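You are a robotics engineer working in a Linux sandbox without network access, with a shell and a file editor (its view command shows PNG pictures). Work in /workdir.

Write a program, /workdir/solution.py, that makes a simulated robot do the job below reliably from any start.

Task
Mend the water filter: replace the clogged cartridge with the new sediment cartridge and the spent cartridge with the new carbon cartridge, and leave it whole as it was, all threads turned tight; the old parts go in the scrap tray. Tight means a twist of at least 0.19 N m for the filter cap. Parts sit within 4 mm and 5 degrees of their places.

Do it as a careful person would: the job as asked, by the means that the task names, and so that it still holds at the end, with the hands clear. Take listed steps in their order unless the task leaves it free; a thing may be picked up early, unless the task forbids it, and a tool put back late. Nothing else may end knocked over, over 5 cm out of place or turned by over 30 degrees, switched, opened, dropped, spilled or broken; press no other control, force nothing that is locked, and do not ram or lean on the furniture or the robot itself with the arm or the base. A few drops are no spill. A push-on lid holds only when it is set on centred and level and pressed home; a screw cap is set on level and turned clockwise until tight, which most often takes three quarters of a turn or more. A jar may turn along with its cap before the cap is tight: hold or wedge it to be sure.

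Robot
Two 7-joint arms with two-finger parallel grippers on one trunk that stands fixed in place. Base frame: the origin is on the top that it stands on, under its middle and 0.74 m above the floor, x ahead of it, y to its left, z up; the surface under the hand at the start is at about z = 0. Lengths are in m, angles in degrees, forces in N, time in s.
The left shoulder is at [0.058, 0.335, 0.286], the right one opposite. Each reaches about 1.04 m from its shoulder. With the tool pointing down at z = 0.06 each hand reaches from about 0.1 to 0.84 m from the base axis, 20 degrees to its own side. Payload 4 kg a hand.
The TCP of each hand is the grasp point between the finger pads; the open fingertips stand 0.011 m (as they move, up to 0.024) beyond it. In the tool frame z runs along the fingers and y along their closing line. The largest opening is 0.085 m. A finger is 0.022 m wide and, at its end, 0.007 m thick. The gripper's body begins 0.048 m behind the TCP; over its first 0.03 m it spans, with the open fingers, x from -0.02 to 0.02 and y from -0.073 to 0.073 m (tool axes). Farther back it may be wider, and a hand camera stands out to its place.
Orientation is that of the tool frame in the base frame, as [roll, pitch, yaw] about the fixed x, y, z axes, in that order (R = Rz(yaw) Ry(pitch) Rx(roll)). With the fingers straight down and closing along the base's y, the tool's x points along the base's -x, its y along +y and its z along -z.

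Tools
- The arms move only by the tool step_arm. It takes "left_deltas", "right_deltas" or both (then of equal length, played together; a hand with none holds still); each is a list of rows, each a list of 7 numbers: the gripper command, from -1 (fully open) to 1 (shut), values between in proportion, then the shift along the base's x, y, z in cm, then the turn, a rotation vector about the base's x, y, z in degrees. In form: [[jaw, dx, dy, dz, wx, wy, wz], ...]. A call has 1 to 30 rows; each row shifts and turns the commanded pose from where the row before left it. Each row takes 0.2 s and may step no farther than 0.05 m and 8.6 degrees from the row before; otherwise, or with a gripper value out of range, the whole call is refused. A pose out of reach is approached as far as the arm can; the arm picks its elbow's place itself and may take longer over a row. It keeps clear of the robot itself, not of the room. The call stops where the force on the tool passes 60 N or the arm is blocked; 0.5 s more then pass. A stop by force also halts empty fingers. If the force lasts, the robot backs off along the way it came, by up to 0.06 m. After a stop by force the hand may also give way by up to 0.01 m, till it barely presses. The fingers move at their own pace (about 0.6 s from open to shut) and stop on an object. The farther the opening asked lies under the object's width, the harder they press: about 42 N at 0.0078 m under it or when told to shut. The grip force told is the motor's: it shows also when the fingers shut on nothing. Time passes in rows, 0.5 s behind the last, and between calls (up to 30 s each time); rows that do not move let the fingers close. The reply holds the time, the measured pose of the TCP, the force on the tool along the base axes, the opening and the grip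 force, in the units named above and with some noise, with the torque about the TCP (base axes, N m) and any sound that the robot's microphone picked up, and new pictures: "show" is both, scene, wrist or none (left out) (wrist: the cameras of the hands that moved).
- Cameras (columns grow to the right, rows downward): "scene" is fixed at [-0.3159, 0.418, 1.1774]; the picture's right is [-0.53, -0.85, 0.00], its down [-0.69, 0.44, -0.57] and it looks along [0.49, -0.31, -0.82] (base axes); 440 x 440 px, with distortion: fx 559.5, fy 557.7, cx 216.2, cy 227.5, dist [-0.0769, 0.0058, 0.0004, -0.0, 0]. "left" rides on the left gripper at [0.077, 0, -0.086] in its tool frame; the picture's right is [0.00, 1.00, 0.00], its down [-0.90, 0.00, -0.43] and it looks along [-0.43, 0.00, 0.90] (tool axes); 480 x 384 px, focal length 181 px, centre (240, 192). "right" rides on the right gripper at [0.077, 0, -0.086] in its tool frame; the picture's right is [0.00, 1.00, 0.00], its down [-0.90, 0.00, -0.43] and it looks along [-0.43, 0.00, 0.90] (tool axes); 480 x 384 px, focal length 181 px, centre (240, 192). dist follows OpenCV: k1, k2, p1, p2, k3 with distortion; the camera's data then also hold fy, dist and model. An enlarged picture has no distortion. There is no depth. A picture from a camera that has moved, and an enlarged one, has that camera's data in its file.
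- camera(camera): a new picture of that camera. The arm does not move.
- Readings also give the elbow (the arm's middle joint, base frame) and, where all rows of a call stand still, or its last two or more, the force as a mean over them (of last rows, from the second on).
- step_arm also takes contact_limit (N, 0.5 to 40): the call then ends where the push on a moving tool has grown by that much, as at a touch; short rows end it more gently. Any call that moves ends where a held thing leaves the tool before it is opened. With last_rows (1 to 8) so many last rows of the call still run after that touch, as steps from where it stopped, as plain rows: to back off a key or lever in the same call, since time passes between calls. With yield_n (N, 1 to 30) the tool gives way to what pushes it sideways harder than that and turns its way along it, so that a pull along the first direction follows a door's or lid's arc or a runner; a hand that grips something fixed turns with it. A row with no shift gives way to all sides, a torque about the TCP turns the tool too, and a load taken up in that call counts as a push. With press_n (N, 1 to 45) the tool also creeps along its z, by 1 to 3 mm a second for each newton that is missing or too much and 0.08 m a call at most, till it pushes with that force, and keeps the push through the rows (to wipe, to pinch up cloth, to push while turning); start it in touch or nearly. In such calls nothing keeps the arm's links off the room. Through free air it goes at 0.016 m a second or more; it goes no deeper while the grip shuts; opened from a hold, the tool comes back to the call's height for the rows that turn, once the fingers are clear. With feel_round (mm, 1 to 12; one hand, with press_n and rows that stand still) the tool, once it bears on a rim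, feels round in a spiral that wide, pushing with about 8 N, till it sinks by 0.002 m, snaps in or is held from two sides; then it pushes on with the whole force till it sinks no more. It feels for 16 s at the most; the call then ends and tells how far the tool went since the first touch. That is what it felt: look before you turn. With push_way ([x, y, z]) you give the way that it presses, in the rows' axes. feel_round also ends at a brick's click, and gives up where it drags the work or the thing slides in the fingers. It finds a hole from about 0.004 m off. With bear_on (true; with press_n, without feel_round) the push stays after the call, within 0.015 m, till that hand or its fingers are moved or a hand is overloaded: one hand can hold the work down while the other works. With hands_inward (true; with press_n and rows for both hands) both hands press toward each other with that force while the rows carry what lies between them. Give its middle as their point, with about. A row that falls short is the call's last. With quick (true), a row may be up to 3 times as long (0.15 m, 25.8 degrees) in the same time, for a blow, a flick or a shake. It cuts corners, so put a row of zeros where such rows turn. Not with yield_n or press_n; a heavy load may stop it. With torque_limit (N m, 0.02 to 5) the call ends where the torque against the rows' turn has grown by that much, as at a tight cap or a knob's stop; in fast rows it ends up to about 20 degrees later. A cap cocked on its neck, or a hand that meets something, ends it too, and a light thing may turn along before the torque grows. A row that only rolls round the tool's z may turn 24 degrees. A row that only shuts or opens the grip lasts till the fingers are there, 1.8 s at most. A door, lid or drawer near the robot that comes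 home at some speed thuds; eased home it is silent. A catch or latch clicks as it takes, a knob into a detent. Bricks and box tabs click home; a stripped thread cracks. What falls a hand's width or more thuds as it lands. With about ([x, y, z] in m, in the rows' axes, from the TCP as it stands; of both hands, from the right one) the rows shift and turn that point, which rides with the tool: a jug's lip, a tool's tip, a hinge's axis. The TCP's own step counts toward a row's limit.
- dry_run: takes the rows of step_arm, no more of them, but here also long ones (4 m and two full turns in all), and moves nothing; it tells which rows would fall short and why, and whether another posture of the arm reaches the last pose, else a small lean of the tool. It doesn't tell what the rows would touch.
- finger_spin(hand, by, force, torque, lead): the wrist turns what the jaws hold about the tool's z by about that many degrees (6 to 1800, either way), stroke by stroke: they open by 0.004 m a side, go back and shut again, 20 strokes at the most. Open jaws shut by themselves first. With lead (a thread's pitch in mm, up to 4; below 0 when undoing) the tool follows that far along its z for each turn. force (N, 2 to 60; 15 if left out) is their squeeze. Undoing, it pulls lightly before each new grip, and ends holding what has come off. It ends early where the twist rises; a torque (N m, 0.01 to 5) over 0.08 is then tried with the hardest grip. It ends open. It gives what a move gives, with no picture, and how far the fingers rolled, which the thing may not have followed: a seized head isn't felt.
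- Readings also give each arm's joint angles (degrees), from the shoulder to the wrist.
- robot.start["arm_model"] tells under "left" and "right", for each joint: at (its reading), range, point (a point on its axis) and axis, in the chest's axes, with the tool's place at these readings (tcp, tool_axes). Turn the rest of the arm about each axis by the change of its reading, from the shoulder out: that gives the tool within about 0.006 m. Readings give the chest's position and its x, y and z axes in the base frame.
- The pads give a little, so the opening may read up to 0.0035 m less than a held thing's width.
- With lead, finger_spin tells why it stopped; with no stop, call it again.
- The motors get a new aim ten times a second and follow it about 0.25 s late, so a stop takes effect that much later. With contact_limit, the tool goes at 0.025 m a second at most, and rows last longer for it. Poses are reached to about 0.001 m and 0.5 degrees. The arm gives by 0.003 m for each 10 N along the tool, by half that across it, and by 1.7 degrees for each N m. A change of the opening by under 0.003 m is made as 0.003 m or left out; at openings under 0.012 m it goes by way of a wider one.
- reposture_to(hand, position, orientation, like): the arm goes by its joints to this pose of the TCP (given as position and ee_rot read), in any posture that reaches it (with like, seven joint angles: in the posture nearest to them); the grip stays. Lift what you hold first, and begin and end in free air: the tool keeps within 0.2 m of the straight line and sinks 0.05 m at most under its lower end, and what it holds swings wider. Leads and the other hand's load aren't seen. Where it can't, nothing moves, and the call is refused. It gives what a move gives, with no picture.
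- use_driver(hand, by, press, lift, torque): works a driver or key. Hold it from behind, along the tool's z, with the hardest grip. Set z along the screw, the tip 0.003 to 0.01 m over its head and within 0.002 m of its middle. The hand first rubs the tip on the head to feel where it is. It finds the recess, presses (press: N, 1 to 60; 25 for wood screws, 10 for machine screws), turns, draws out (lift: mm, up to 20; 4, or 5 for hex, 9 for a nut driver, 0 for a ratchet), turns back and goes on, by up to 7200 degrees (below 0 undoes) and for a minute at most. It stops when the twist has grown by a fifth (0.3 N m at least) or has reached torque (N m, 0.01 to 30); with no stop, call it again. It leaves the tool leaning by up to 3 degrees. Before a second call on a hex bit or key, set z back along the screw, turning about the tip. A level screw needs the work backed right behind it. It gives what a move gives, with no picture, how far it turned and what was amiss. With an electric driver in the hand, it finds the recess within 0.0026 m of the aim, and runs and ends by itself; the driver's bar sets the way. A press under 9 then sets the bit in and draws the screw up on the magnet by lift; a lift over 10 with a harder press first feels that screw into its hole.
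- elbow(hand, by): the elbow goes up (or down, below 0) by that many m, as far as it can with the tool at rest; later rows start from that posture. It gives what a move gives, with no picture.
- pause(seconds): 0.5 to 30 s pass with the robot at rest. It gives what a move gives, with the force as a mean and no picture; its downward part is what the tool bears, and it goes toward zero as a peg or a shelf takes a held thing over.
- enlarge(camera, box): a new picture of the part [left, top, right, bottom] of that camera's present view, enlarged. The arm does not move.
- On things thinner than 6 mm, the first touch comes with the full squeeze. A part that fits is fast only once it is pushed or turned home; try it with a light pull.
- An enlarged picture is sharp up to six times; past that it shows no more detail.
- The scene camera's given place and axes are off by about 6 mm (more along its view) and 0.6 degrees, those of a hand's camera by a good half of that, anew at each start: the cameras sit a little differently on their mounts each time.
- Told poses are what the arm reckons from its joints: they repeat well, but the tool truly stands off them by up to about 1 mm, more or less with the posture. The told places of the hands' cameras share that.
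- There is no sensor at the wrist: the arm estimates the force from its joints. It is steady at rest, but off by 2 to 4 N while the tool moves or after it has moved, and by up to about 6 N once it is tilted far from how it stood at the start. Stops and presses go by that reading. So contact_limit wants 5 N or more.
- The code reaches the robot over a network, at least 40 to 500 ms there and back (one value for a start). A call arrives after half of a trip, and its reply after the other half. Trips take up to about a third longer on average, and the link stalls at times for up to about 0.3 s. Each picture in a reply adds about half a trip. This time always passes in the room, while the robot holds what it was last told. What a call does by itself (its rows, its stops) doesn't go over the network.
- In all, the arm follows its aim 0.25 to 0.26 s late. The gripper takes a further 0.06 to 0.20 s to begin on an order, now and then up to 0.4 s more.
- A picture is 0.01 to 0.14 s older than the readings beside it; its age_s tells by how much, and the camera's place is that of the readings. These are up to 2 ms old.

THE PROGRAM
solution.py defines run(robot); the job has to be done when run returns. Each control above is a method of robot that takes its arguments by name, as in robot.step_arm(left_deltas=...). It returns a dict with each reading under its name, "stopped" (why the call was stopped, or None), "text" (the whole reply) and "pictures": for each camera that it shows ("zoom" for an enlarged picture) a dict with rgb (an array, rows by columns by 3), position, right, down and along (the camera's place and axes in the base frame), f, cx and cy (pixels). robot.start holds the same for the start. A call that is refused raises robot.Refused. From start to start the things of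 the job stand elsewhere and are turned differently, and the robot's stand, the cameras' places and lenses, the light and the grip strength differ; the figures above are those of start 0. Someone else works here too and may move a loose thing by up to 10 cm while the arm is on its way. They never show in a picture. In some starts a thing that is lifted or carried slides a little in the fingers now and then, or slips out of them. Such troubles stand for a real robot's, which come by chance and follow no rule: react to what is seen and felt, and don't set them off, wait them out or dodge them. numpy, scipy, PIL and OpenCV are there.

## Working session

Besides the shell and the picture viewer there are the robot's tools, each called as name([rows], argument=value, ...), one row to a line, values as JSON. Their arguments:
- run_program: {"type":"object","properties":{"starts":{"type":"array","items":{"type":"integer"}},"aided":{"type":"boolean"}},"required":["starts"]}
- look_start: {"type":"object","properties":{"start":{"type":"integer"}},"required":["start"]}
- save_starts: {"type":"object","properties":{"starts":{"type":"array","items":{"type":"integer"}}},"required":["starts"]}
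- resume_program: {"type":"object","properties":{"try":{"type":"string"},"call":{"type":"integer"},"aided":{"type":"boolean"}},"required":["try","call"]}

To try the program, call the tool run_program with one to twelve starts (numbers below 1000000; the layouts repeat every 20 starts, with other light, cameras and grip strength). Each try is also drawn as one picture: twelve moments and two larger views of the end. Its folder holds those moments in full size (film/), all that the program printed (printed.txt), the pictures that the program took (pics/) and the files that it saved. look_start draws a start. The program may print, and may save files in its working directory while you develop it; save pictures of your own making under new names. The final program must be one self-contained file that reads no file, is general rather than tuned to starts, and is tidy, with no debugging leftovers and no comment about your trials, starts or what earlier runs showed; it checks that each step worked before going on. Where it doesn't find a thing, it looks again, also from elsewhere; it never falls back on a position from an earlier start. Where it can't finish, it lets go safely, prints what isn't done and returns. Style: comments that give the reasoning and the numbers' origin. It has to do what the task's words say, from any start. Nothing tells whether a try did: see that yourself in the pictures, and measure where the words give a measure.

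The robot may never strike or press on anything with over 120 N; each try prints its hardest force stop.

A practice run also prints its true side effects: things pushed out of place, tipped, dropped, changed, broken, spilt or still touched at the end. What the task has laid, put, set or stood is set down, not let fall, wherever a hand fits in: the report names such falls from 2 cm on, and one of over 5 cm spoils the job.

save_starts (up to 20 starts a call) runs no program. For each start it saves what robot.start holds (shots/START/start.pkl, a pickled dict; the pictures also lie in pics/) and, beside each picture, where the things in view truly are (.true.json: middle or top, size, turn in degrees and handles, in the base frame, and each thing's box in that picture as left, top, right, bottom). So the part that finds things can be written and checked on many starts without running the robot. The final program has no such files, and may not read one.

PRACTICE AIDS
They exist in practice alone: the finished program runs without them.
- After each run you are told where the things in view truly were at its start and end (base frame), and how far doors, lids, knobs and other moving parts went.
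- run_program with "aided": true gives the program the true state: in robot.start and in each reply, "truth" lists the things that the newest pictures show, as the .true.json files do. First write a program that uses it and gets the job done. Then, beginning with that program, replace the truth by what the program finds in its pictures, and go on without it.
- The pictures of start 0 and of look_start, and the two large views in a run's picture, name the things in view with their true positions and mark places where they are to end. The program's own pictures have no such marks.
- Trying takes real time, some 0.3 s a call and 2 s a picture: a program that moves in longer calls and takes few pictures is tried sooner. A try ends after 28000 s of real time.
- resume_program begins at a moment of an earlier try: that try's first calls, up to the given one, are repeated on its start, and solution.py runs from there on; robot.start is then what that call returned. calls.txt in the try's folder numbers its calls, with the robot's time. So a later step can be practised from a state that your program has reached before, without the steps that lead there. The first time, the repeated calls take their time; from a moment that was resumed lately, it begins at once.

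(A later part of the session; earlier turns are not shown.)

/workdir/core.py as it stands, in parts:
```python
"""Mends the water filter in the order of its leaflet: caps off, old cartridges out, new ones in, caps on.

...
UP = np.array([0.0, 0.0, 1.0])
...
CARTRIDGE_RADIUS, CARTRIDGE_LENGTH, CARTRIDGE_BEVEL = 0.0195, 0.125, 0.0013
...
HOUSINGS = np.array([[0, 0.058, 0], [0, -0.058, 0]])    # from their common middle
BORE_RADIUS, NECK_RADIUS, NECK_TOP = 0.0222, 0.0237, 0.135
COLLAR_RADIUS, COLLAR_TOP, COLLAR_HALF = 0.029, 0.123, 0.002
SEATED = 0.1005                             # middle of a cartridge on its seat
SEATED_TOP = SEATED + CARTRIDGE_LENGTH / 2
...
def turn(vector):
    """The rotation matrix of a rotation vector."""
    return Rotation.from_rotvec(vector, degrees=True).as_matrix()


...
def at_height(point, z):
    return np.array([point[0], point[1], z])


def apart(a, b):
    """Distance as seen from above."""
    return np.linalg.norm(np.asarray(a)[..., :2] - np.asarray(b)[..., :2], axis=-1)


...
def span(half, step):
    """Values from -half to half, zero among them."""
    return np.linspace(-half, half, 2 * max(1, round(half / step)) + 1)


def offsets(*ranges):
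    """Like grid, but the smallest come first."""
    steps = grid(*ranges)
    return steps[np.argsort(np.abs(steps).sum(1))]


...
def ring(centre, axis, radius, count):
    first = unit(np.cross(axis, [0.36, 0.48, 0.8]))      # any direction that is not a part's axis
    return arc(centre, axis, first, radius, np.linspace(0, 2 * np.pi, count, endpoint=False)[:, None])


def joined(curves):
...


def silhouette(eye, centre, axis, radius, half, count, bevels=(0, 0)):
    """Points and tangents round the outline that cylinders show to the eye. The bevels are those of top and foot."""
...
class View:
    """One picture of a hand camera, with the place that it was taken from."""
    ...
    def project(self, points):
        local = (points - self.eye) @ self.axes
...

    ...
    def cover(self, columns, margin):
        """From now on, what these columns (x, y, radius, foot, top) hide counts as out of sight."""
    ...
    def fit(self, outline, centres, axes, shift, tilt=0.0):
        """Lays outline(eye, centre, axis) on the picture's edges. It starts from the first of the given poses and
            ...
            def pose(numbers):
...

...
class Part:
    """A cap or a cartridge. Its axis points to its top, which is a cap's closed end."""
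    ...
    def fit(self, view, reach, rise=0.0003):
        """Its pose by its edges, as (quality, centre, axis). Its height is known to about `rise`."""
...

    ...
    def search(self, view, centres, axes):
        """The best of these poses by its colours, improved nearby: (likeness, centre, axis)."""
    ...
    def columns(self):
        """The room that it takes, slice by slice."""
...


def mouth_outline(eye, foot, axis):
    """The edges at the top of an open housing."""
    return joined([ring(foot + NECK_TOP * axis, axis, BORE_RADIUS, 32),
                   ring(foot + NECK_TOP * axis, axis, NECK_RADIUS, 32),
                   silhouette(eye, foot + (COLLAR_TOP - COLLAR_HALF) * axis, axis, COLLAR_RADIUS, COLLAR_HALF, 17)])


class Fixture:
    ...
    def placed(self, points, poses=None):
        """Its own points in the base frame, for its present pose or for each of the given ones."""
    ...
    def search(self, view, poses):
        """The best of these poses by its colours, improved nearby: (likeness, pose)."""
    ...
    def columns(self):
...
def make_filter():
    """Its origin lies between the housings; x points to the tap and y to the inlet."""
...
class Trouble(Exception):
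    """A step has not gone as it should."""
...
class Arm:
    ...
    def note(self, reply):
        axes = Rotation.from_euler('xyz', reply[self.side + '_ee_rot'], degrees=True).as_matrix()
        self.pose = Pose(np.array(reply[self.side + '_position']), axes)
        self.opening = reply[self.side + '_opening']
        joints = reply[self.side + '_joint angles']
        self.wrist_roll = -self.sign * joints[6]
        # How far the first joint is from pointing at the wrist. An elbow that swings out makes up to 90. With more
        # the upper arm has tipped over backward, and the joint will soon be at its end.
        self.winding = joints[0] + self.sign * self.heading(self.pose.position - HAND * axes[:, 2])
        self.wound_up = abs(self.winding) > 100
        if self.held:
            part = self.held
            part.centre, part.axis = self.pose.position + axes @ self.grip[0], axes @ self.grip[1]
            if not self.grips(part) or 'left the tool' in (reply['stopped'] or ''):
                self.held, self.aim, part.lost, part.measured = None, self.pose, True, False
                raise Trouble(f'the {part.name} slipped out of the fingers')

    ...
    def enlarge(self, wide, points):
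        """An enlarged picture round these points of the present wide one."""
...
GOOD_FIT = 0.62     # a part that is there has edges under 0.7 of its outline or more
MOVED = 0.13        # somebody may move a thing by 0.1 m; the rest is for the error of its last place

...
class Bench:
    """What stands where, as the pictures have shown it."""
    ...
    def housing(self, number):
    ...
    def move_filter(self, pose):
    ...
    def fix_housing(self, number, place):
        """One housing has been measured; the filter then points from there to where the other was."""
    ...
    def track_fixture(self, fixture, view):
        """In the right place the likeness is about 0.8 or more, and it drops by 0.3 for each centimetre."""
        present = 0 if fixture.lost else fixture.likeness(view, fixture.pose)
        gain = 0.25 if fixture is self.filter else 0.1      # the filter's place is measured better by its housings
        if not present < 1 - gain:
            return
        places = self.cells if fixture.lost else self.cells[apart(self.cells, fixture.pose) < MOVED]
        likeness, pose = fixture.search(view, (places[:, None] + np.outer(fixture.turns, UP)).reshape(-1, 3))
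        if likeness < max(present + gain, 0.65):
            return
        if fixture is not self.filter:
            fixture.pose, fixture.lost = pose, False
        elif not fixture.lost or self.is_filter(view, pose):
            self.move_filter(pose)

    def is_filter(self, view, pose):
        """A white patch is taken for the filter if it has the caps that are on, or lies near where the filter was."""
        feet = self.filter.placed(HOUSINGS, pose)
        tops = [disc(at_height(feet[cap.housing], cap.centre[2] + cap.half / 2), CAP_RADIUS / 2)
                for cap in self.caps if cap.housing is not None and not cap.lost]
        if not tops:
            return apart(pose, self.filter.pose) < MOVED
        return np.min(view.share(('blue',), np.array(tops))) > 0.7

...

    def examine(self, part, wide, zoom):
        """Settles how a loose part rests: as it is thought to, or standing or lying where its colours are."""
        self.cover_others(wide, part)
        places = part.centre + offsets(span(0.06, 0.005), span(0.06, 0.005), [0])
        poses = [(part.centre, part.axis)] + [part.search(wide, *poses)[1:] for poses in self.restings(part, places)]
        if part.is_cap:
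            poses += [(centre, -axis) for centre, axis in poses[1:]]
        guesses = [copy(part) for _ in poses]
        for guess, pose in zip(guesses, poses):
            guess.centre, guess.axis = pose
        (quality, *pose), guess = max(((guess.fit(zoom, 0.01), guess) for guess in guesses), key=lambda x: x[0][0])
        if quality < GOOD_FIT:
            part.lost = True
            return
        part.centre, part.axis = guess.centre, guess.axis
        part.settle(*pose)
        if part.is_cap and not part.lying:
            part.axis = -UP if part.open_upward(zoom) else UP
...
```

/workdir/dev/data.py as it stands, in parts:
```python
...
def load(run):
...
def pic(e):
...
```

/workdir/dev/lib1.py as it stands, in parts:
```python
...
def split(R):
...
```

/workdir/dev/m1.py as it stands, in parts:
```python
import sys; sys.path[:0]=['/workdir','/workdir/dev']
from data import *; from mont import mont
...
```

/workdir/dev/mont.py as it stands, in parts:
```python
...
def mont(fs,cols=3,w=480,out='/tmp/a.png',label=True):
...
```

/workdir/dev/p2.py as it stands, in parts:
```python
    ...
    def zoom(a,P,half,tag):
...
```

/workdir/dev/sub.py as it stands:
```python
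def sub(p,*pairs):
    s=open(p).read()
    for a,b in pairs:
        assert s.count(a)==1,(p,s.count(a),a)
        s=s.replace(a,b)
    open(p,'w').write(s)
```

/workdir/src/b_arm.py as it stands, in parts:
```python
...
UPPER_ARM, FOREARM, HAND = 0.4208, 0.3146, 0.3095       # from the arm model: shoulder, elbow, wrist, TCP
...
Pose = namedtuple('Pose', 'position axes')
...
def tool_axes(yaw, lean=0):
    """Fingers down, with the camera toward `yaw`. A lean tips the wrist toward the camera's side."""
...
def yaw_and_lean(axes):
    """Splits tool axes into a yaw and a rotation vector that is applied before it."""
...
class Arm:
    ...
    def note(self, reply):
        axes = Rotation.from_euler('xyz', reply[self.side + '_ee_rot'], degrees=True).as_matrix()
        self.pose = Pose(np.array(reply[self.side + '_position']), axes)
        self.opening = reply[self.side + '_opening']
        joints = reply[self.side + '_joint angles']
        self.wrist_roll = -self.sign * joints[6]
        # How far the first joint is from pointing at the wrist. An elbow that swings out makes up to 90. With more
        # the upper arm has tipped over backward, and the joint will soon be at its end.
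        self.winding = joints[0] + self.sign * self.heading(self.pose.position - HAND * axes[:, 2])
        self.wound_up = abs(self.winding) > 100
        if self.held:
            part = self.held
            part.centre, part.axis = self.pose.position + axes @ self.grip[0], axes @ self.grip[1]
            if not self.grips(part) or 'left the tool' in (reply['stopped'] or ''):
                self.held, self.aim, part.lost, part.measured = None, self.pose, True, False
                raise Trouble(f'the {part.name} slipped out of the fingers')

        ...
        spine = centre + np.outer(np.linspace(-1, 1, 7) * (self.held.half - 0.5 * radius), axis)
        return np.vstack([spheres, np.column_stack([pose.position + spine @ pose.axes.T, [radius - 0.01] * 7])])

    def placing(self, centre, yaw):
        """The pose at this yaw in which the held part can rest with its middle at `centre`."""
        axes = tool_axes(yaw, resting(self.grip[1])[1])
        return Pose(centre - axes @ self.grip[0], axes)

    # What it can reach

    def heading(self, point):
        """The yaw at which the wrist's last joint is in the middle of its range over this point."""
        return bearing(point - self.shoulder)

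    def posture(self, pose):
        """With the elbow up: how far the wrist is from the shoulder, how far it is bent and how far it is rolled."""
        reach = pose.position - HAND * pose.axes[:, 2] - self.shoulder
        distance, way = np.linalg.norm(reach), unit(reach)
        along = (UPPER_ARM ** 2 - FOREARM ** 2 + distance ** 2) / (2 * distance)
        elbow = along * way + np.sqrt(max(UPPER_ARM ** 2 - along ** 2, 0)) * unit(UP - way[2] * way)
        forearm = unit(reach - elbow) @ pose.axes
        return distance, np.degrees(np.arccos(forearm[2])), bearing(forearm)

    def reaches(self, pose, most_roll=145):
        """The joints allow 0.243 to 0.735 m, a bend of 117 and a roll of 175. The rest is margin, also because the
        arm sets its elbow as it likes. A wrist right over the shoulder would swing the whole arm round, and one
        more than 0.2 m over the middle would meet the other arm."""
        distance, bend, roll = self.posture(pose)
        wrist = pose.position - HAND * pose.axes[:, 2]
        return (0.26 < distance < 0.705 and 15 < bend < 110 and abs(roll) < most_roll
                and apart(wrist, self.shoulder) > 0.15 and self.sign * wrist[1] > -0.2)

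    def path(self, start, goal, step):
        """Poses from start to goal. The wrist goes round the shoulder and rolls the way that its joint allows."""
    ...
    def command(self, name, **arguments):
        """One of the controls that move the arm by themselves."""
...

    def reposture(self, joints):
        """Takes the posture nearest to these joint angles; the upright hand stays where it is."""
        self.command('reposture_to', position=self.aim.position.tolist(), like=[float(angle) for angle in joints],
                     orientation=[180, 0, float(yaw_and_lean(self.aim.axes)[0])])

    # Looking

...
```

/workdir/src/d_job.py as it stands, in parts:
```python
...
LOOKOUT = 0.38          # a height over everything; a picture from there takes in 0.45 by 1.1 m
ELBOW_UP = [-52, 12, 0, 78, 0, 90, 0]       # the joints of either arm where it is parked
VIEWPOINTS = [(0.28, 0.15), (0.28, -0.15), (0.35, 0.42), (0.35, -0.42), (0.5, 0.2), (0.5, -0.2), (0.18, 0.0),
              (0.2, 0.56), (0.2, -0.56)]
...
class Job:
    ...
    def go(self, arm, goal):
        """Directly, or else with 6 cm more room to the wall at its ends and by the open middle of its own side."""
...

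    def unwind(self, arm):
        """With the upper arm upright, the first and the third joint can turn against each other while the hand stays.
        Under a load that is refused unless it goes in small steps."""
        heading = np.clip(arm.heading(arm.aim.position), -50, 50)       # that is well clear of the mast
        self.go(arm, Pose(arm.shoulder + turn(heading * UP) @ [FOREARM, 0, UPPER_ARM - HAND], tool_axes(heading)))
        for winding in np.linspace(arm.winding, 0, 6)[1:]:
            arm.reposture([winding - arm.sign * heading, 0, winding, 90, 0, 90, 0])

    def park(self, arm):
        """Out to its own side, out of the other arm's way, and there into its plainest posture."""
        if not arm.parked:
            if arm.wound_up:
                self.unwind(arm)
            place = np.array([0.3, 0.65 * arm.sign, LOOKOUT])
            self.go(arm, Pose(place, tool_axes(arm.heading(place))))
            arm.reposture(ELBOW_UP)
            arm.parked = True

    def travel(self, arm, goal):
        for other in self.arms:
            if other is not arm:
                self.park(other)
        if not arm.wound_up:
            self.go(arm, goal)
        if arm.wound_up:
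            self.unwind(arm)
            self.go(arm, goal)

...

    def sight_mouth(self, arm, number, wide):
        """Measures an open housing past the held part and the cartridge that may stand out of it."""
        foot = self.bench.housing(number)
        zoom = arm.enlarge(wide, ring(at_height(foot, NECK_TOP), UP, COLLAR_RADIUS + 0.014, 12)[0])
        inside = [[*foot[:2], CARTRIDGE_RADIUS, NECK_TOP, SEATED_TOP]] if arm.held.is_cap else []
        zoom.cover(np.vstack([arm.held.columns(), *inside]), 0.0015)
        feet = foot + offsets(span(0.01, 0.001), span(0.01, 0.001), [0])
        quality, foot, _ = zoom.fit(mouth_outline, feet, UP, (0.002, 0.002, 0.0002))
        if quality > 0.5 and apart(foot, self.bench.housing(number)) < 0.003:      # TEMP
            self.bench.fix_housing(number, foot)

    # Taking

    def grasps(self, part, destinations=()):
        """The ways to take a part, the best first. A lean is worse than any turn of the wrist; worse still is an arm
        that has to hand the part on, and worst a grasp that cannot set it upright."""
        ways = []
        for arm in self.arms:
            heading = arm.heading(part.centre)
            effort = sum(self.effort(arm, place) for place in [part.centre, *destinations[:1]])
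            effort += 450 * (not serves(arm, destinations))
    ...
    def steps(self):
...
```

```bash
cd /workdir && cat > /tmp/e.py <<'E'
import sys; sys.path.insert(0,'/workdir/dev')
from sub import sub
sub('/workdir/src/b_arm.py',
("""    def reposture(self, joints):
        \"\"\"Takes the posture nearest to these joint angles; the upright hand stays where it is.\"\"\"
        self.command('reposture_to', position=self.aim.position.tolist(), like=[float(angle) for angle in joints],
                     orientation=[180, 0, float(yaw_and_lean(self.aim.axes)[0])])

""",""),
("""        more than 0.2 m over the middle would meet the other arm.\"\"\"
        distance, bend, roll = self.posture(pose)
        wrist = pose.position - HAND * pose.axes[:, 2]
        return (0.26 < distance < 0.705 and 15 < bend < 110 and abs(roll) < most_roll
                and apart(wrist, self.shoulder) > 0.15 and self.sign * wrist[1] > -0.2)
""","""        more than 0.2 m over the middle would meet the other arm. The first joint ends at 175 too, and only an
        empty arm can be unwound.\"\"\"
        distance, bend, roll = self.posture(pose)
        wrist = pose.position - HAND * pose.axes[:, 2]
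        return (0.26 < distance < 0.705 and 15 < bend < 110 and abs(roll) < most_roll
                and apart(wrist, self.shoulder) > 0.15 and self.sign * wrist[1] > -0.2
                and (not self.held or abs(self.winding - self.sign * self.heading(wrist)) < 170))
"""),
("""        # How far the first joint is from pointing at the wrist. An elbow that swings out makes up to 90. With more
        # the upper arm has tipped over backward, and the joint will soon be at its end.
        self.winding = joints[0] + self.sign * self.heading(self.pose.position - HAND * axes[:, 2])
        self.wound_up = abs(self.winding) > 100
""","""        # How far the first joint is from pointing at the wrist.
        self.winding = joints[0] + self.sign * self.heading(self.pose.position - HAND * axes[:, 2])
"""),
("""    # What it can reach

""","""    # What it can reach

    @property
    def needs_unwinding(self):
        \"\"\"An elbow that swings out winds it by up to 90. With more, the upper arm has tipped over backward.\"\"\"
        return abs(self.winding) > 100 and not self.held

"""))
sub('/workdir/src/d_job.py',
("""ELBOW_UP = [-52, 12, 0, 78, 0, 90, 0]       # the joints of either arm where it is parked
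""",""),
("""    def unwind(self, arm):
        \"\"\"With the upper arm upright, the first and the third joint can turn against each other while the hand stays.
        Under a load that is refused unless it goes in small steps.\"\"\"
        heading = np.clip(arm.heading(arm.aim.position), -50, 50)       # that is well clear of the mast
        self.go(arm, Pose(arm.shoulder + turn(heading * UP) @ [FOREARM, 0, UPPER_ARM - HAND], tool_axes(heading)))
        for winding in np.linspace(arm.winding, 0, 6)[1:]:
            arm.reposture([winding - arm.sign * heading, 0, winding, 90, 0, 90, 0])

    def park(self, arm):
        \"\"\"Out to its own side, out of the other arm's way, and there into its plainest posture.\"\"\"
        if not arm.parked:
            if arm.wound_up:
                self.unwind(arm)
            place = np.array([0.3, 0.65 * arm.sign, LOOKOUT])
            self.go(arm, Pose(place, tool_axes(arm.heading(place))))
            arm.reposture(ELBOW_UP)
            arm.parked = True
""","""    def straighten(self, arm, outward):
        \"\"\"Takes the hand to 0.4 m from its shoulder, turned so far to its own side, and there the arm into its plainest
        posture: the elbow up and nothing wound.\"\"\"
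        yaw = float(arm.sign * outward)
        place = at_height(arm.shoulder + turn(yaw * UP) @ [0.4, 0, 0], LOOKOUT)
        self.go(arm, Pose(place, tool_axes(yaw)))
        arm.command('reposture_to', position=place.tolist(), orientation=[180, 0, yaw],
                    like=[-outward, 12, 0, 78, 0, 90, 0])

    def unwind(self, arm):
        \"\"\"On the side that takes the first joint away from its end.\"\"\"
        self.straighten(arm, 35 if arm.winding > 0 else -35)

    def park(self, arm):
        \"\"\"Out of the other arm's way.\"\"\"
        if not arm.parked:
            if arm.needs_unwinding:
                self.unwind(arm)
            self.straighten(arm, 52)
            arm.parked = True
"""),
("""        if not arm.wound_up:
            self.go(arm, goal)
        if arm.wound_up:
""","""        if not arm.needs_unwinding:
            self.go(arm, goal)
        if arm.needs_unwinding:
"""))
E
python /tmp/e.py && ./build.sh dev && cat > dev/m2.py <<'E'
# collects the mouth zooms of some runs: (View, true foot, held kind)
import sys,re,pickle; sys.path[:0]=['/workdir','/workdir/dev']
from data import *; from mont import mont
from core import *
def mounts(run):
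    m={}
    for l in open(f'/workdir/runs/{run}/trace.txt'):
        g=re.search(r'-> calibrate (\w+) \[(.*)\]',l)
        if g: m[g[1]]=np.array(g[2].split(),float)/[1000,1000,1000,1,1,1]
    return m
def collect(runs,most=6):
    out=[]
    for run in runs:
        M=mounts(run); L=load(run); truth=None; k=0
        for e in L:
            if not e['zoom'] and e['truth']: truth=e['truth']; wide=e
            if e['zoom'] and e['tag'].startswith('sight_mouth'):
                op=e['read'][e['cam']+'_opening']
                wf=[t for t in truth if t['name']=='water filter' and 'centre' in t]
                out.append(dict(run=run,n=e['n'],pic=pic(e),mount=M[e['cam']],op=op,read=e['read'],cam=e['cam'],truth=truth,wide=pic(wide)))
    return out
if __name__=='__main__':
    C=collect([f'019_start{s}' for s in (2,4,6,7,10,11)])+collect(['019_start0'])[:3]
    for c in C:
        for l in open(f"/workdir/runs/{c['run']}/trace.txt"):
            if f"#{c['n']} " in l and '-> fit' in l:
                c['foot']=np.array(re.search(r'\[(.*?)\]',l)[1].split(','),float)/1000*[1,1,0]; break
    pickle.dump(C,open('/tmp/mouths.pkl','wb'))
    ims=[]
    for c in C[:4]+C[16:24]:
        v=View(c['pic'],c['mount'],c['op']); im=cv2.resize(c['pic']['rgb'][...,::-1],None,fx=2,fy=2,interpolation=cv2.INTER_CUBIC)
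        for p in v.project(mouth_outline(v.eye,c['foot'],UP)[0]): cv2.circle(im,tuple(np.round(p*2+0.5).astype(int)),2,(0,0,255),-1)
        ims.append(im)
    mont(ims,4,480)
E
python dev/m2.py
```

```text
1571 core.py
```

View /tmp/a.png

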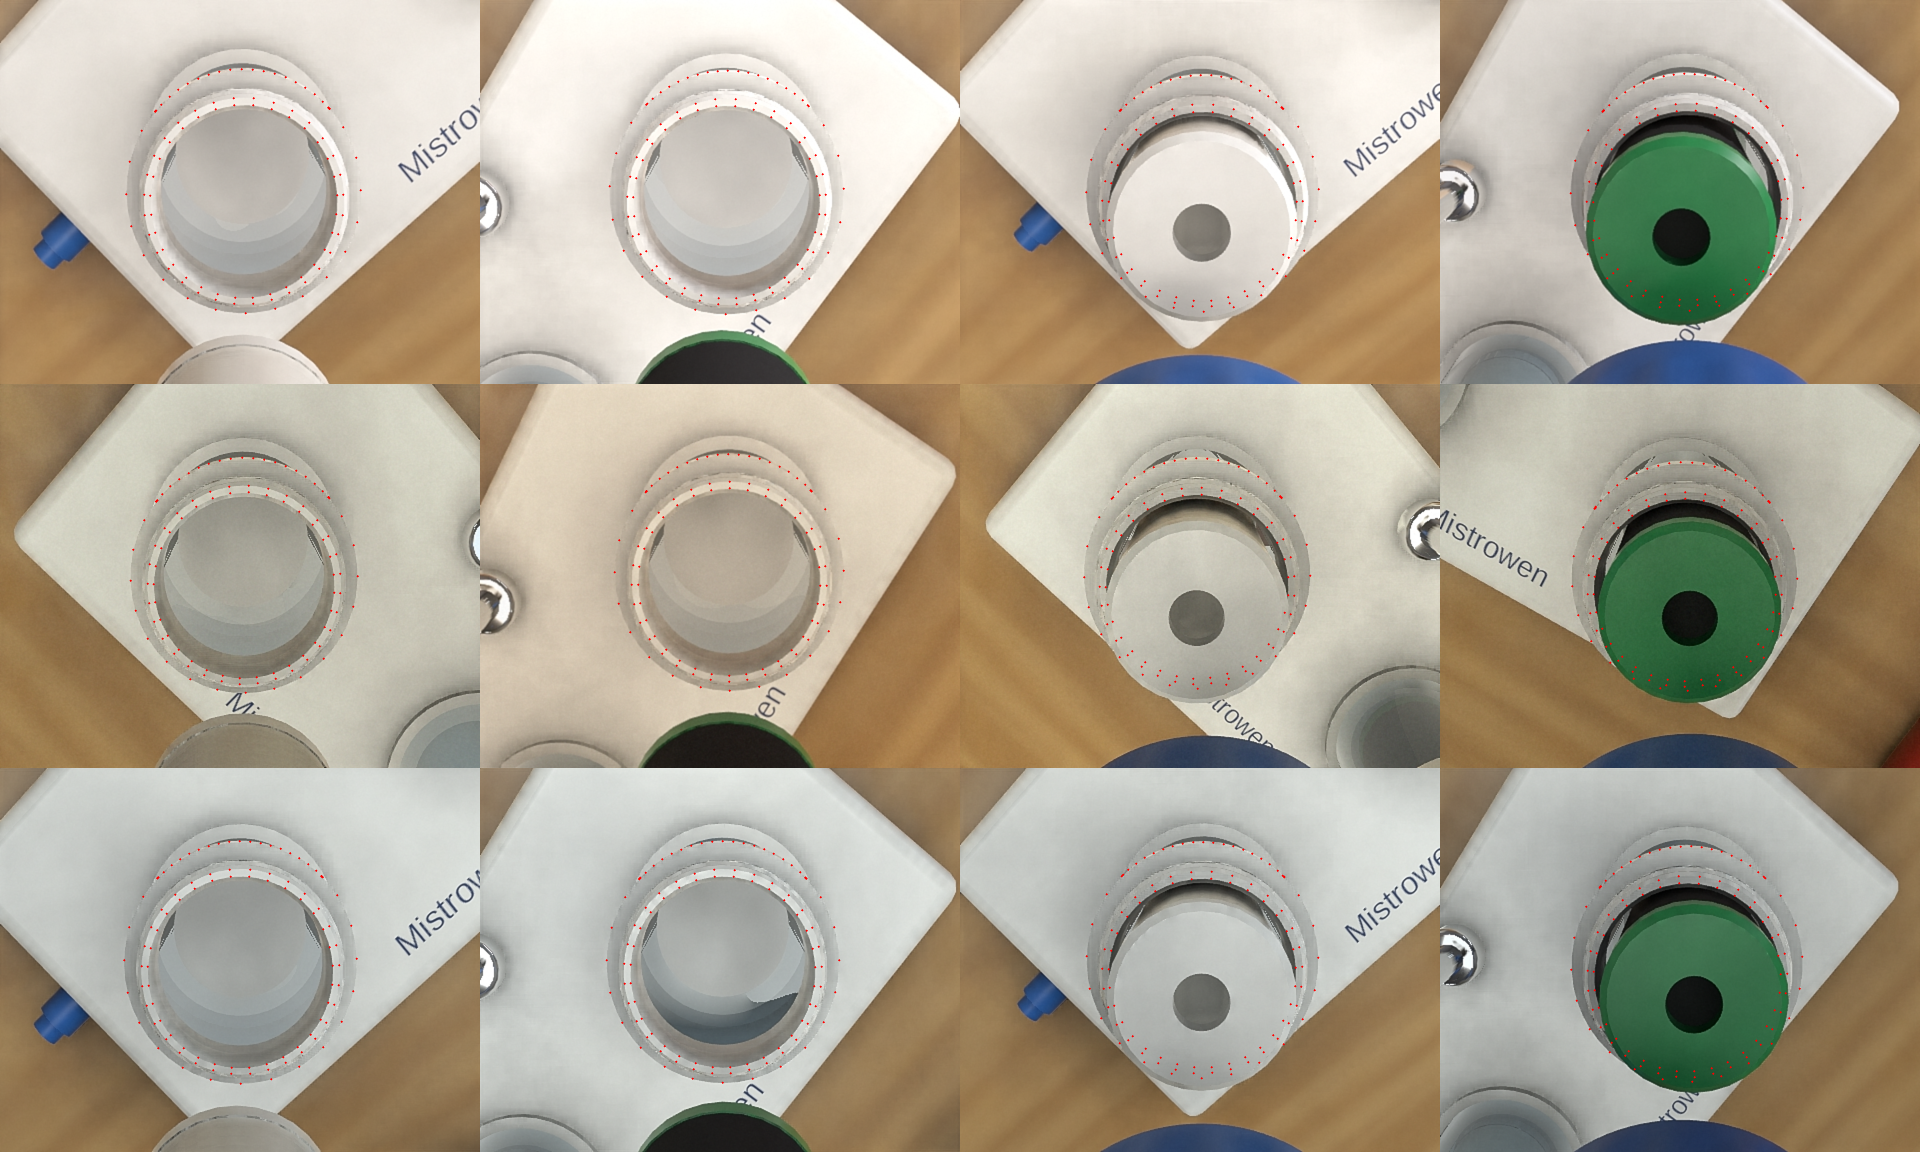

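```bash
cd /workdir && cat > dev/m3.py <<'E'
import sys,pickle; sys.path[:0]=['/workdir','/workdir/dev']
from core import *
from multiprocessing import Pool
C=pickle.load(open('/tmp/mouths.pkl','rb'))
def o2(eye, foot, axis):
    return joined([ring(foot + NECK_TOP * axis, axis, BORE_RADIUS, 48),
                   silhouette(eye, foot + (COLLAR_TOP - COLLAR_HALF) * axis, axis, COLLAR_RADIUS, COLLAR_HALF, 17)])
def o3(eye, foot, axis): return ring(foot + NECK_TOP * axis, axis, BORE_RADIUS, 64)
def one(a):
    i,name,d,ang=a; c=C[i]; out={'all':mouth_outline,'bore+collar':o2,'bore':o3}[name]
    v=View(c['pic'],c['mount'],c['op']); cap=c['op']>0.05
    prior=c['foot']+d*np.array([np.cos(ang),np.sin(ang),0])
    p=Part('a cap' if cap else 'cartridge',()); tcp=np.array(c['read'][c['cam']+'_position'])
    p.centre=tcp-(0.006 if cap else 0.0605)*UP
    v.cover(np.vstack([p.columns(),*([[*prior[:2],CARTRIDGE_RADIUS,NECK_TOP,SEATED_TOP]] if cap else [])]),0.0015)
    q,f,_=v.fit(out,prior+offsets(span(0.012,0.001),span(0.012,0.001),[0]),UP,(0.002,0.002,0.0002))
    return name,cap,d,q,apart(f,c['foot'])
if __name__=='__main__':
    rng=np.random.default_rng(0)
    jobs=[(i,n,d,a) for i in range(len(C)) for d,a in [(d,rng.uniform(0,6.3)) for d in (0.001,0.004,0.010,0.025)] for n in ('all','bore+collar','bore')]
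    R=Pool(2).map(one,jobs)
    for n in ('all','bore+collar','bore'):
        for cap in (False,True):
            for d in (0.001,0.004,0.010,0.025):
                r=np.array([x[3:] for x in R if x[:3]==(n,cap,d)]); ok=r[:,1]<0.0013
                print(n,'cap' if cap else 'empty',d,'right',ok.sum(),np.round(np.percentile(r[ok,0],[0,50]),2) if ok.any() else '', 'wrong',(~ok).sum(),[(round(q,2),round(e*1000,1)) for q,e in sorted(r[~ok].tolist())[::-1][:4]])
E
time python dev/m3.py
```

```text
all empty 0.001 right 15 [0.52 0.63] wrong 0 []
all empty 0.004 right 15 [0.52 0.64] wrong 0 []
all empty 0.01 right 15 [0.57 0.63] wrong 0 []
all empty 0.025 right 0  wrong 15 [(0.29, 9.1), (0.29, 9.9), (0.28, 9.7), (0.26, 9.8)]
all cap 0.001 right 12 [0.51 0.63] wrong 0 []
all cap 0.004 right 5 [0.54 0.57] wrong 7 [(0.42, 4.8), (0.41, 4.8), (0.38, 4.7), (0.35, 4.8)]
all cap 0.01 right 6 [0.39 0.48] wrong 6 [(0.45, 4.8), (0.42, 4.8), (0.39, 4.8), (0.38, 4.7)]
all cap 0.025 right 0  wrong 12 [(0.34, 8.5), (0.27, 8.8), (0.25, 12.3), (0.24, 7.9)]
bore+collar empty 0.001 right 15 [0.61 0.79] wrong 0 []
bore+collar empty 0.004 right 15 [0.61 0.78] wrong 0 []
bore+collar empty 0.01 right 15 [0.61 0.78] wrong 0 []
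bore+collar empty 0.025 right 0  wrong 15 [(0.35, 9.6), (0.29, 5.9), (0.27, 9.5), (0.27, 9.0)]
bore+collar cap 0.001 right 12 [0.7  0.86] wrong 0 []
bore+collar cap 0.004 right 9 [0.67 0.79] wrong 3 [(0.46, 5.0), (0.39, 5.5), (0.38, 4.0)]
bore+collar cap 0.01 right 7 [0.57 0.67] wrong 5 [(0.53, 5.7), (0.53, 4.8), (0.52, 5.2), (0.52, 8.3)]
bore+collar cap 0.025 right 0  wrong 12 [(0.34, 8.6), (0.3, 8.4), (0.23, 12.8), (0.23, 36.4)]
bore empty 0.001 right 15 [0.62 0.91] wrong 0 []
bore empty 0.004 right 15 [0.62 0.91] wrong 0 []
bore empty 0.01 right 15 [0.62 0.91] wrong 0 []
bore empty 0.025 right 0  wrong 15 [(0.59, 17.9), (0.31, 13.6), (0.3, 15.7), (0.3, 12.5)]
bore cap 0.001 right 12 [0.89 0.96] wrong 0 []
bore cap 0.004 right 3 [0.62 0.9 ] wrong 9 [(0.98, 5.8), (0.91, 5.9), (0.82, 8.3), (0.8, 5.9)]
bore cap 0.01 right 3 [0.68 0.72] wrong 9 [(0.81, 5.7), (0.74, 5.2), (0.74, 5.7), (0.59, 6.5)]
bore cap 0.025 right 0  wrong 12 [(0.47, 7.9), (0.39, 9.3), (0.38, 37.0), (0.26, 10.5)]
real	1m3.025s
user	2m2.909s
sys	0m1.655s
```

```bash
cd /workdir && grep -h -B2 "TRACK" runs/019_start{0,6}/trace.txt | grep -v "fit " | sed -E 's/ F \[[^]]*\] Tz [-0-9.]+//; s/ +/ /g' | grep TRACK | cut -c1-170 | head -40; for s in 2 4 7 10 11; do echo == $s; grep -h TRACK runs/019_start$s/trace.txt | awk '$1>30' | sed -E 's/ +/ /g' | cut -c1-170; done
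```

```text
 0.0 #0 TRACK leaflet None -> [0.5452 0.0391 4.8276] cpu 0.3
 0.0 #0 TRACK leaflet [0.5452 0.0391 4.8276] -> [0.5407 0.0435 6. ] cpu 0.2
 15.2 #5 TRACK filter None -> [ 0.2506 0.0045 -4.5 ] cpu 0.2
 15.2 #5 TRACK tray None -> [ 0.2448 -0.294 0.4 ] cpu 0.2
 15.2 #5 TRACK sediment cartridge None -> [0.248 0.2635 0.0625] (array([0., 0., 1.]), 'err [-3.0, -1.5, -0.5] tilt 0') cpu 0.2
 15.2 #5 TRACK carbon cartridge None -> [0.326 0.2253 0.0625] (array([0., 0., 1.]), 'err [-6.0, 4.3, -0.5] tilt 0') cpu 0.2
 27.7 #10 TRACK sediment cartridge [0.248 0.2635 0.0625] -> [0.254 0.2776 0.0625] (array([0., 0., 1.]), 'err [3.0, 12.6, -0.5] tilt 0') cpu 0.1
 27.7 #10 TRACK carbon cartridge [0.326 0.2253 0.0625] -> [0.338 0.2353 0.0625] (array([0., 0., 1.]), 'err [6.0, 14.3, -0.5] tilt 0') cpu 0.1
 56.0 #26 TRACK leaflet [0.5407 0.0435 6. ] -> [0.542 0.0301 5.2295] cpu 0.2
 56.0 #26 TRACK sediment cartridge [0.254 0.2776 0.0625] -> [0.248 0.2615 0.0625] (array([0., 0., 1.]), 'err [-3.0, -3.5, -0.5] tilt 0') cpu 0.2
 56.0 #26 TRACK carbon cartridge [0.338 0.2353 0.0625] -> [0.33 0.2232 0.0625] (array([0., 0., 1.]), 'err [-2.0, 2.2, -0.5] tilt 0') cpu 0.2
 71.3 #36 TRACK carbon cartridge [0.33 0.2232 0.0625] -> [0.342 0.2253 0.0625] (array([0., 0., 1.]), 'err [10.0, 4.3, -0.5] tilt 0') cpu 0.1
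 97.1 #50 TRACK carbon cartridge [0.342 0.2253 0.0625] -> [0.33 0.2193 0.0625] (array([0., 0., 1.]), 'err [-2.0, -1.7, -0.5] tilt 0') cpu 0.1
 405.0 #232 TRACK filter [0.2545 0.0003 0.0026] -> [ 0.263 -0.003 0. ] cpu 0.1
 0.0 #0 TRACK leaflet None -> [ 0.5816 -0.0501 -5.2973] cpu 0.4
 0.0 #0 TRACK filter None -> [ 0.306 -0.063 -1.5 ] cpu 0.4
 0.0 #0 TRACK tray None -> [ 0.294 -0.36 0. ] cpu 0.4
 0.0 #0 TRACK sediment cartridge None -> [0.192 0.1368 0.0625] (array([0., 0., 1.]), 'err [-1.0, -8.2, -0.5] tilt 0') cpu 0.4
 0.0 #0 TRACK leaflet [ 0.5816 -0.0501 -5.2973] -> [ 0.5725 -0.048 -5. ] cpu 0.2
 0.0 #0 TRACK filter [ 0.306 -0.063 -1.5 ] -> [ 0.3036 -0.0415 -1. ] cpu 0.2
 0.0 #0 TRACK tray [ 0.294 -0.36 0. ] -> [ 0.2869 -0.3351 -0.1373] cpu 0.2
 15.5 #5 TRACK leaflet [ 0.5725 -0.048 -5. ] -> [ 0.5878 -0.0416 -5.2871] cpu 0.2
 15.5 #5 TRACK tray [ 0.2869 -0.3351 -0.1373] -> [ 0.303 -0.338 2. ] cpu 0.2
 15.5 #5 TRACK sediment cartridge [0.192 0.1368 0.0625] -> [0.194 0.1468 0.0625] (array([0., 0., 1.]), 'err [1.0, 1.8, -0.5] tilt 0') cpu 0.2
 25.5 #9 TRACK filter [ 0.3036 -0.0415 -1. ] -> [ 0.315 -0.06 -2. ] cpu 0.2
 25.5 #9 TRACK tray [ 0.303 -0.338 2. ] -> [ 0.2994 -0.3461 -0.1667] cpu 0.2
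 25.5 #9 TRACK carbon cartridge None -> [0.352 0.1529 0.0625] (array([0., 0., 1.]), 'err [4.0, -7.1, -0.5] tilt 0') cpu 0.2
 30.3 #11 TRACK tray [ 0.2994 -0.3461 -0.1667] -> [ 0.2987 -0.3352 1.4 ] cpu 0.1
 30.3 #11 TRACK carbon cartridge [0.352 0.1529 0.0625] -> [0.35 0.169 0.0625] (array([0., 0., 1.]), 'err [2.0, 9.0, -0.5] tilt 0') cpu 0.1
 44.2 #20 TRACK filter [ 0.3136 -0.0544 -4.3567] -> [ 0.3 -0.0483 0.4444] cpu 0.2
 70.7 #36 TRACK sediment cartridge [0.194 0.1468 0.0625] -> [0.188 0.1408 0.0625] (array([0., 0., 1.]), 'err [-5.0, -4.2, -0.5] tilt 0') cpu 0.1
 70.7 #36 TRACK carbon cartridge [0.35 0.169 0.0625] -> [0.344 0.1589 0.0625] (array([0., 0., 1.]), 'err [-4.0, -1.1, -0.5] tilt 0') cpu 0.1
 91.3 #47 TRACK sediment cartridge [0.188 0.1408 0.0625] -> [0.194 0.1448 0.0625] (array([0., 0., 1.]), 'err [1.0, -0.2, -0.5] tilt 0') cpu 0.1
 234.0 #118 TRACK leaflet [ 0.5878 -0.0416 -5.2871] -> [ 0.586 -0.051 -4. ] cpu 0.2
 287.8 #155 TRACK tray [ 0.2987 -0.3352 1.4 ] -> [ 0.2964 -0.34 -0.7 ] cpu 0.1
== 2
 55.6 #26 TRACK carbon cartridge [0.336 0.2695 0.0625] -> [0.34 0.2816 0.0625] (array([0., 0., 1.]), 'err [0.0, 5.6, -0.5] tilt 0') cpu 0.1
 241.2 #111 TRACK leaflet [0.5972 0.1461 0.4167] -> [ 0.5955 0.1325 -1. ] cpu 0.1
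 433.1 #227 TRACK carbon cartridge [0.3402 0.2756 0.1427] -> [0.342 0.2796 0.0625] (array([0., 0., 1.]), 'err [2.0, 4.6, -0.5] tilt 0') cpu 0.2
 459.4 #244 TRACK leaflet [ 0.5955 0.1325 -1. ] -> [0.5973 0.1519 0.2143] cpu 0.2
== 4
 36.9 #15 TRACK carbon cartridge [0.136 0.002 0.0625] -> [0.136 0.012 0.0625] (array([0., 0., 1.]), 'err [-3.0, 6.0, -0.5] tilt 0') cpu 0.1
 60.3 #26 TRACK sediment cartridge [0.136 0.1951 0.0625] -> [0.136 0.2031 0.0625] (array([0., 0., 1.]), 'err [-1.0, 4.1, -0.5] tilt 0') cpu 0.1
 77.4 #36 TRACK carbon cartridge [0.136 0.012 0.0625] -> [0.138 0.006 0.0625] (array([0., 0., 1.]), 'err [-1.0, 0.0, -0.5] tilt 0') cpu 0.1
 270.9 #125 TRACK leaflet [ 0.5122 -0.0903 -1.8202] -> [ 0.5185 -0.077 -1. ] cpu 0.2
 316.0 #153 TRACK tray [ 0.24 -0.34 -3. ] -> [ 0.2466 -0.3381 -0.5 ] cpu 0.2
 412.6 #218 TRACK leaflet [ 0.5185 -0.077 -1. ] -> [ 0.5152 -0.0734 -2. ] cpu 0.1
== 7
== 10
 239.7 #118 TRACK leaflet [ 0.6462 -0.0363 -1.6 ] -> [ 0.6445 -0.0155 0. ] cpu 0.1
 239.7 #118 TRACK tray [ 0.346 -0.3902 0. ] -> [ 0.34 -0.4 -1.5 ] cpu 0.1
 270.0 #144 TRACK tray [ 0.34 -0.4 -1.5 ] -> [ 0.3458 -0.3915 0.5556] cpu 0.1
== 11
 62.0 #30 TRACK carbon cartridge [0.258 0.2334 0.0625] -> [0.25 0.2394 0.0625] (array([0., 0., 1.]), 'err [-4.0, 5.4, -0.5] tilt 0') cpu 0.1
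```

```bash
cd /workdir && cat > dev/m4.py <<'E'
import sys; sys.path[:0]=['/workdir','/workdir/dev']
from m2 import *
run='019_start0'; M=mounts(run)
e=[e for e in load(run) if e['n']==232][0]
v=View(pic(e),M['left'],0.039); f=make_filter(); f.pose=np.array([0.2545,0.0003,0]); 
pal=np.array([[150,110,60],[255,255,255],[128,128,128],[0,0,0],[0,0,255],[255,0,0],[0,255,0],[100,50,0],[150,170,100],[40,40,60]],np.uint8)
a=cv2.resize(bgr(e),None,fx=2,fy=2); b=cv2.resize(pal[v.labels][...,::-1],None,fx=2,fy=2,interpolation=0)
for pts,c in ((f.inside,(0,200,0)),(f.outside,(0,0,255))):
    for p in v.project(f.placed(pts)): cv2.circle(b,tuple(np.round(p*2+.5).astype(int)),2,c,-1)
cv2.imwrite('/tmp/a.png',np.hstack([a,b]))
E
python dev/m4.py
```

```text
(no output)
```

View /tmp/a.png

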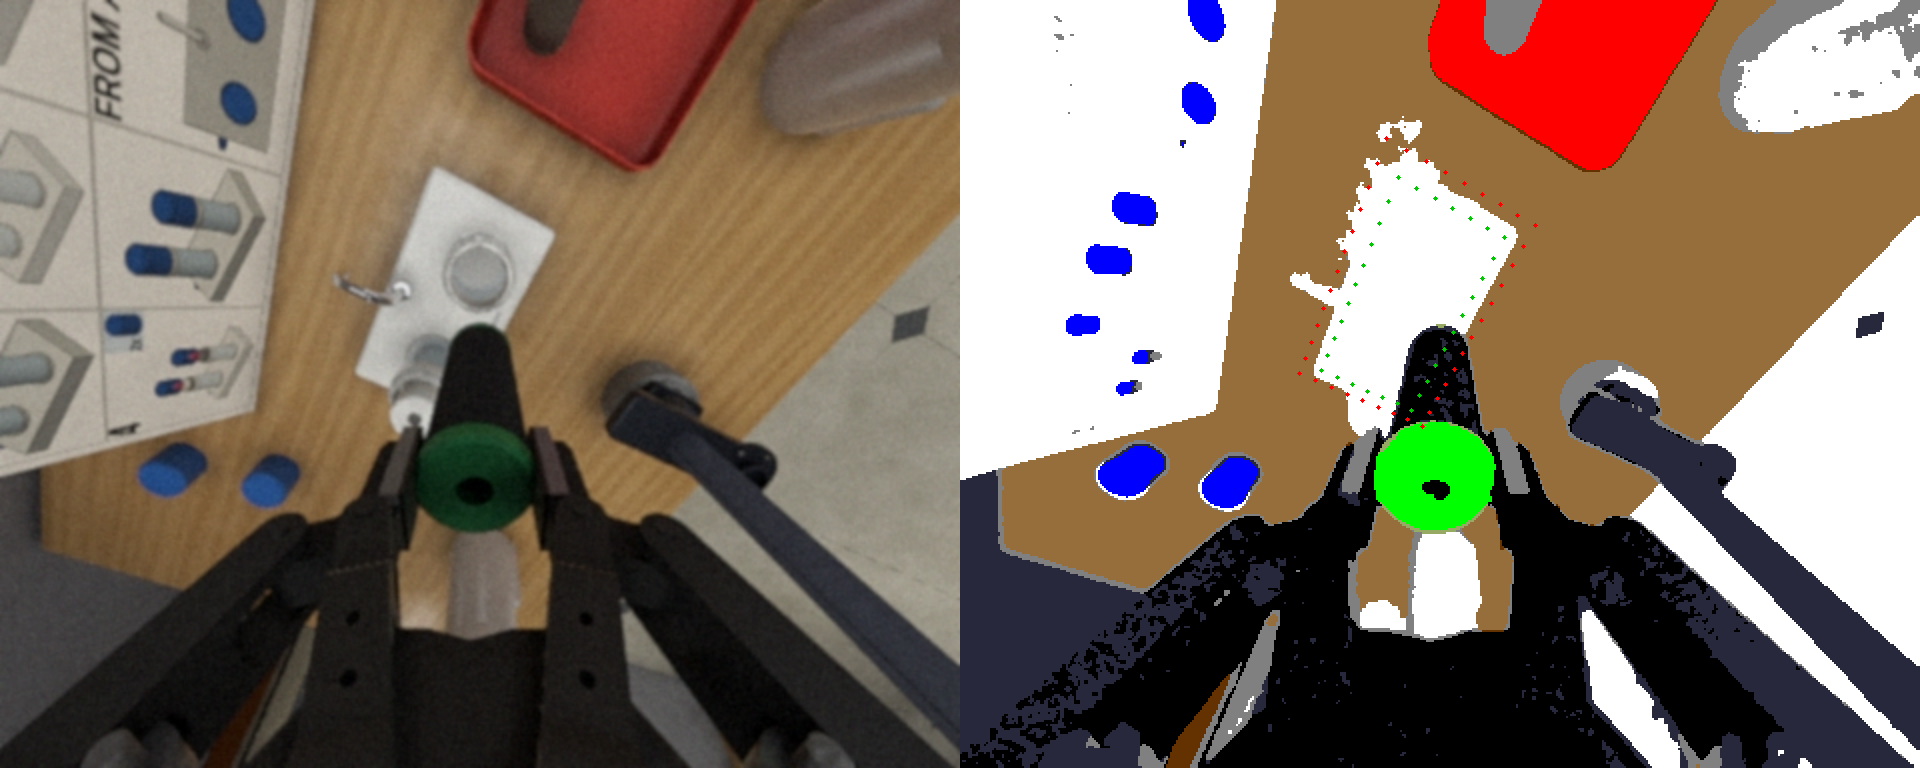

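```bash
cd /workdir && cat > /tmp/e.py <<'E'
import sys,re; sys.path.insert(0,'/workdir/dev')
from sub import sub
sub('/workdir/src/a_vision.py',
("""    \"\"\"The edges at the top of an open housing.\"\"\"
    return joined([ring(foot + NECK_TOP * axis, axis, BORE_RADIUS, 32),
                   ring(foot + NECK_TOP * axis, axis, NECK_RADIUS, 32),
""","""    \"\"\"The clearest edges at the top of an open housing.\"\"\"
    return joined([ring(foot + NECK_TOP * axis, axis, BORE_RADIUS, 48),
"""),
("BORE_RADIUS, NECK_RADIUS, NECK_TOP = 0.0222, 0.0237, 0.135","BORE_RADIUS, NECK_TOP = 0.0222, 0.135"))
sub('/workdir/src/c_bench.py',
("""        elif not fixture.lost or self.is_filter(view, pose):
            self.move_filter(pose)
""","""        elif self.is_filter(view, pose):
            self.move_filter(pose)
"""),
("""        \"\"\"A white patch is taken for the filter if it has the caps that are on, or lies near where the filter was.\"\"\"
        feet = self.filter.placed(HOUSINGS, pose)
""","""        \"\"\"Whether a white patch is the filter in a new place. A lost one is known by the caps that are on, or else by
        being near where it was.\"\"\"
        feet = self.filter.placed(HOUSINGS, pose)
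        if not self.filter.lost:    # glare on the table widens the patch by up to a centimetre
            return apart(feet, self.filter.placed(HOUSINGS)).max() > 0.015
"""),
("""    def examine(self, part, wide, zoom):""","""    def measure_mouth(self, number, zoom, held):
        \"\"\"Measures an open housing past the held part. Tells whether it was there.\"\"\"
        foot, reach, hidden = self.housing(number), 0.014, held.columns()
        zoom.cover(hidden, 0.0015)
        for part in self.parts:
            # A cartridge in it has far stronger edges than clear plastic. The housing is within its play.
            if part.housing == number:
                quality, centre, _ = part.fit(zoom, reach)
                if quality < GOOD_FIT:
                    return False
                foot, reach = at_height(centre, 0), BORE_RADIUS - CARTRIDGE_RADIUS
                zoom.cover(np.vstack([hidden, [*foot[:2], CARTRIDGE_RADIUS, NECK_TOP, SEATED_TOP]]), 0.0015)
        feet = foot + offsets(span(reach, 0.001), span(reach, 0.001), [0])
        quality, foot, _ = zoom.fit(mouth_outline, feet, UP, (0.002, 0.002, 0.0002))
        if quality > FAINT_FIT:
            self.fix_housing(number, foot)
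        return quality > FAINT_FIT

    def examine(self, part, wide, zoom):"""),
("""MOVED = 0.13 ""","""FAINT_FIT = 0.45    # a housing under 0.6 or more; a wrong place has up to 0.35
MOVED = 0.13 """))
s=open('/workdir/src/d_job.py').read()
a=s.index("    def sight_mouth("); b=s.index("    # Taking\n")
s=s[:a]+'''    def sight_mouth(self, arm, number, wide):
        mouth = ring(at_height(self.bench.housing(number), NECK_TOP), UP, COLLAR_RADIUS + 0.016, 12)[0]
        if not self.bench.measure_mouth(number, arm.enlarge(wide, mouth), arm.held):
            self.bench.filter.lost = True
            raise Trouble('the housing is not where it was')

'''+s[b:]
open('/workdir/src/d_job.py','w').write(s)
E
python /tmp/e.py && ./build.sh dev && cat > dev/m3.py <<'E'
import sys,pickle; sys.path[:0]=['/workdir','/workdir/dev']
import core
from core import *
from multiprocessing import Pool
C=pickle.load(open('/tmp/mouths.pkl','rb'))
Q=[]
f0=View.fit
def fit(self,*a,**k):
    r=f0(self,*a,**k); Q.append(round(r[0],2)); return r
View.fit=fit
def one(a):
    i,d,ang=a; c=C[i]; Q.clear()
    v=View(c['pic'],c['mount'],c['op']); cap=c['op']>0.05
    prior=c['foot']+d*np.array([np.cos(ang),np.sin(ang),0])
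    p=Part('a cap' if cap else 'cartridge',()); tcp=np.array(c['read'][c['cam']+'_position'])
    p.centre=tcp-(0.006 if cap else 0.0605)*UP
    b=Bench()
    for x in b.parts: x.housing=None
    if cap: b.new[0].housing=0; b.new[0].centre=SEATED*UP
    b.move_filter(prior-HOUSINGS[0])
    ok=b.measure_mouth(0,v,p)
    return cap,d,ok,apart(b.housing(0),c['foot']),list(Q)
if __name__=='__main__':
    rng=np.random.default_rng(0)
    jobs=[(i,d,rng.uniform(0,6.3)) for i in range(len(C)) for d in (0.001,0.004,0.012,0.025)]
    R=Pool(2).map(one,jobs)
    for cap in (False,True):
        for d in (0.001,0.004,0.012,0.025):
            r=[x[2:] for x in R if x[:2]==(cap,d)]; ok=[x for x in r if x[0]]
            print('cap' if cap else 'empty',d,'ok',len(ok),'/',len(r),'worst err',max([round(x[1]*1000,1) for x in ok]+[0]),'min q',np.min([x[2] for x in ok],0) if ok else '', 'rej',sorted([x[2] for x in r if not x[0]])[-3:])
E
python dev/m3.py
```

```text
1587 core.py
empty 0.001 ok 15 / 15 worst err 0.1 min q [0.61] rej []
empty 0.004 ok 15 / 15 worst err 0.1 min q [0.61] rej []
empty 0.012 ok 15 / 15 worst err 0.1 min q [0.62] rej []
empty 0.025 ok 0 / 15 worst err 0 min q  rej [[np.float64(0.32)], [np.float64(0.32)], [np.float64(0.33)]]
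cap 0.001 ok 12 / 12 worst err 0.1 min q [0.67 0.77] rej []
cap 0.004 ok 12 / 12 worst err 0.1 min q [0.68 0.77] rej []
cap 0.012 ok 12 / 12 worst err 0.1 min q [0.69 0.77] rej []
cap 0.025 ok 0 / 12 worst err 0 min q  rej [[np.float64(0.22)], [np.float64(0.24)], [np.float64(0.38)]]
```

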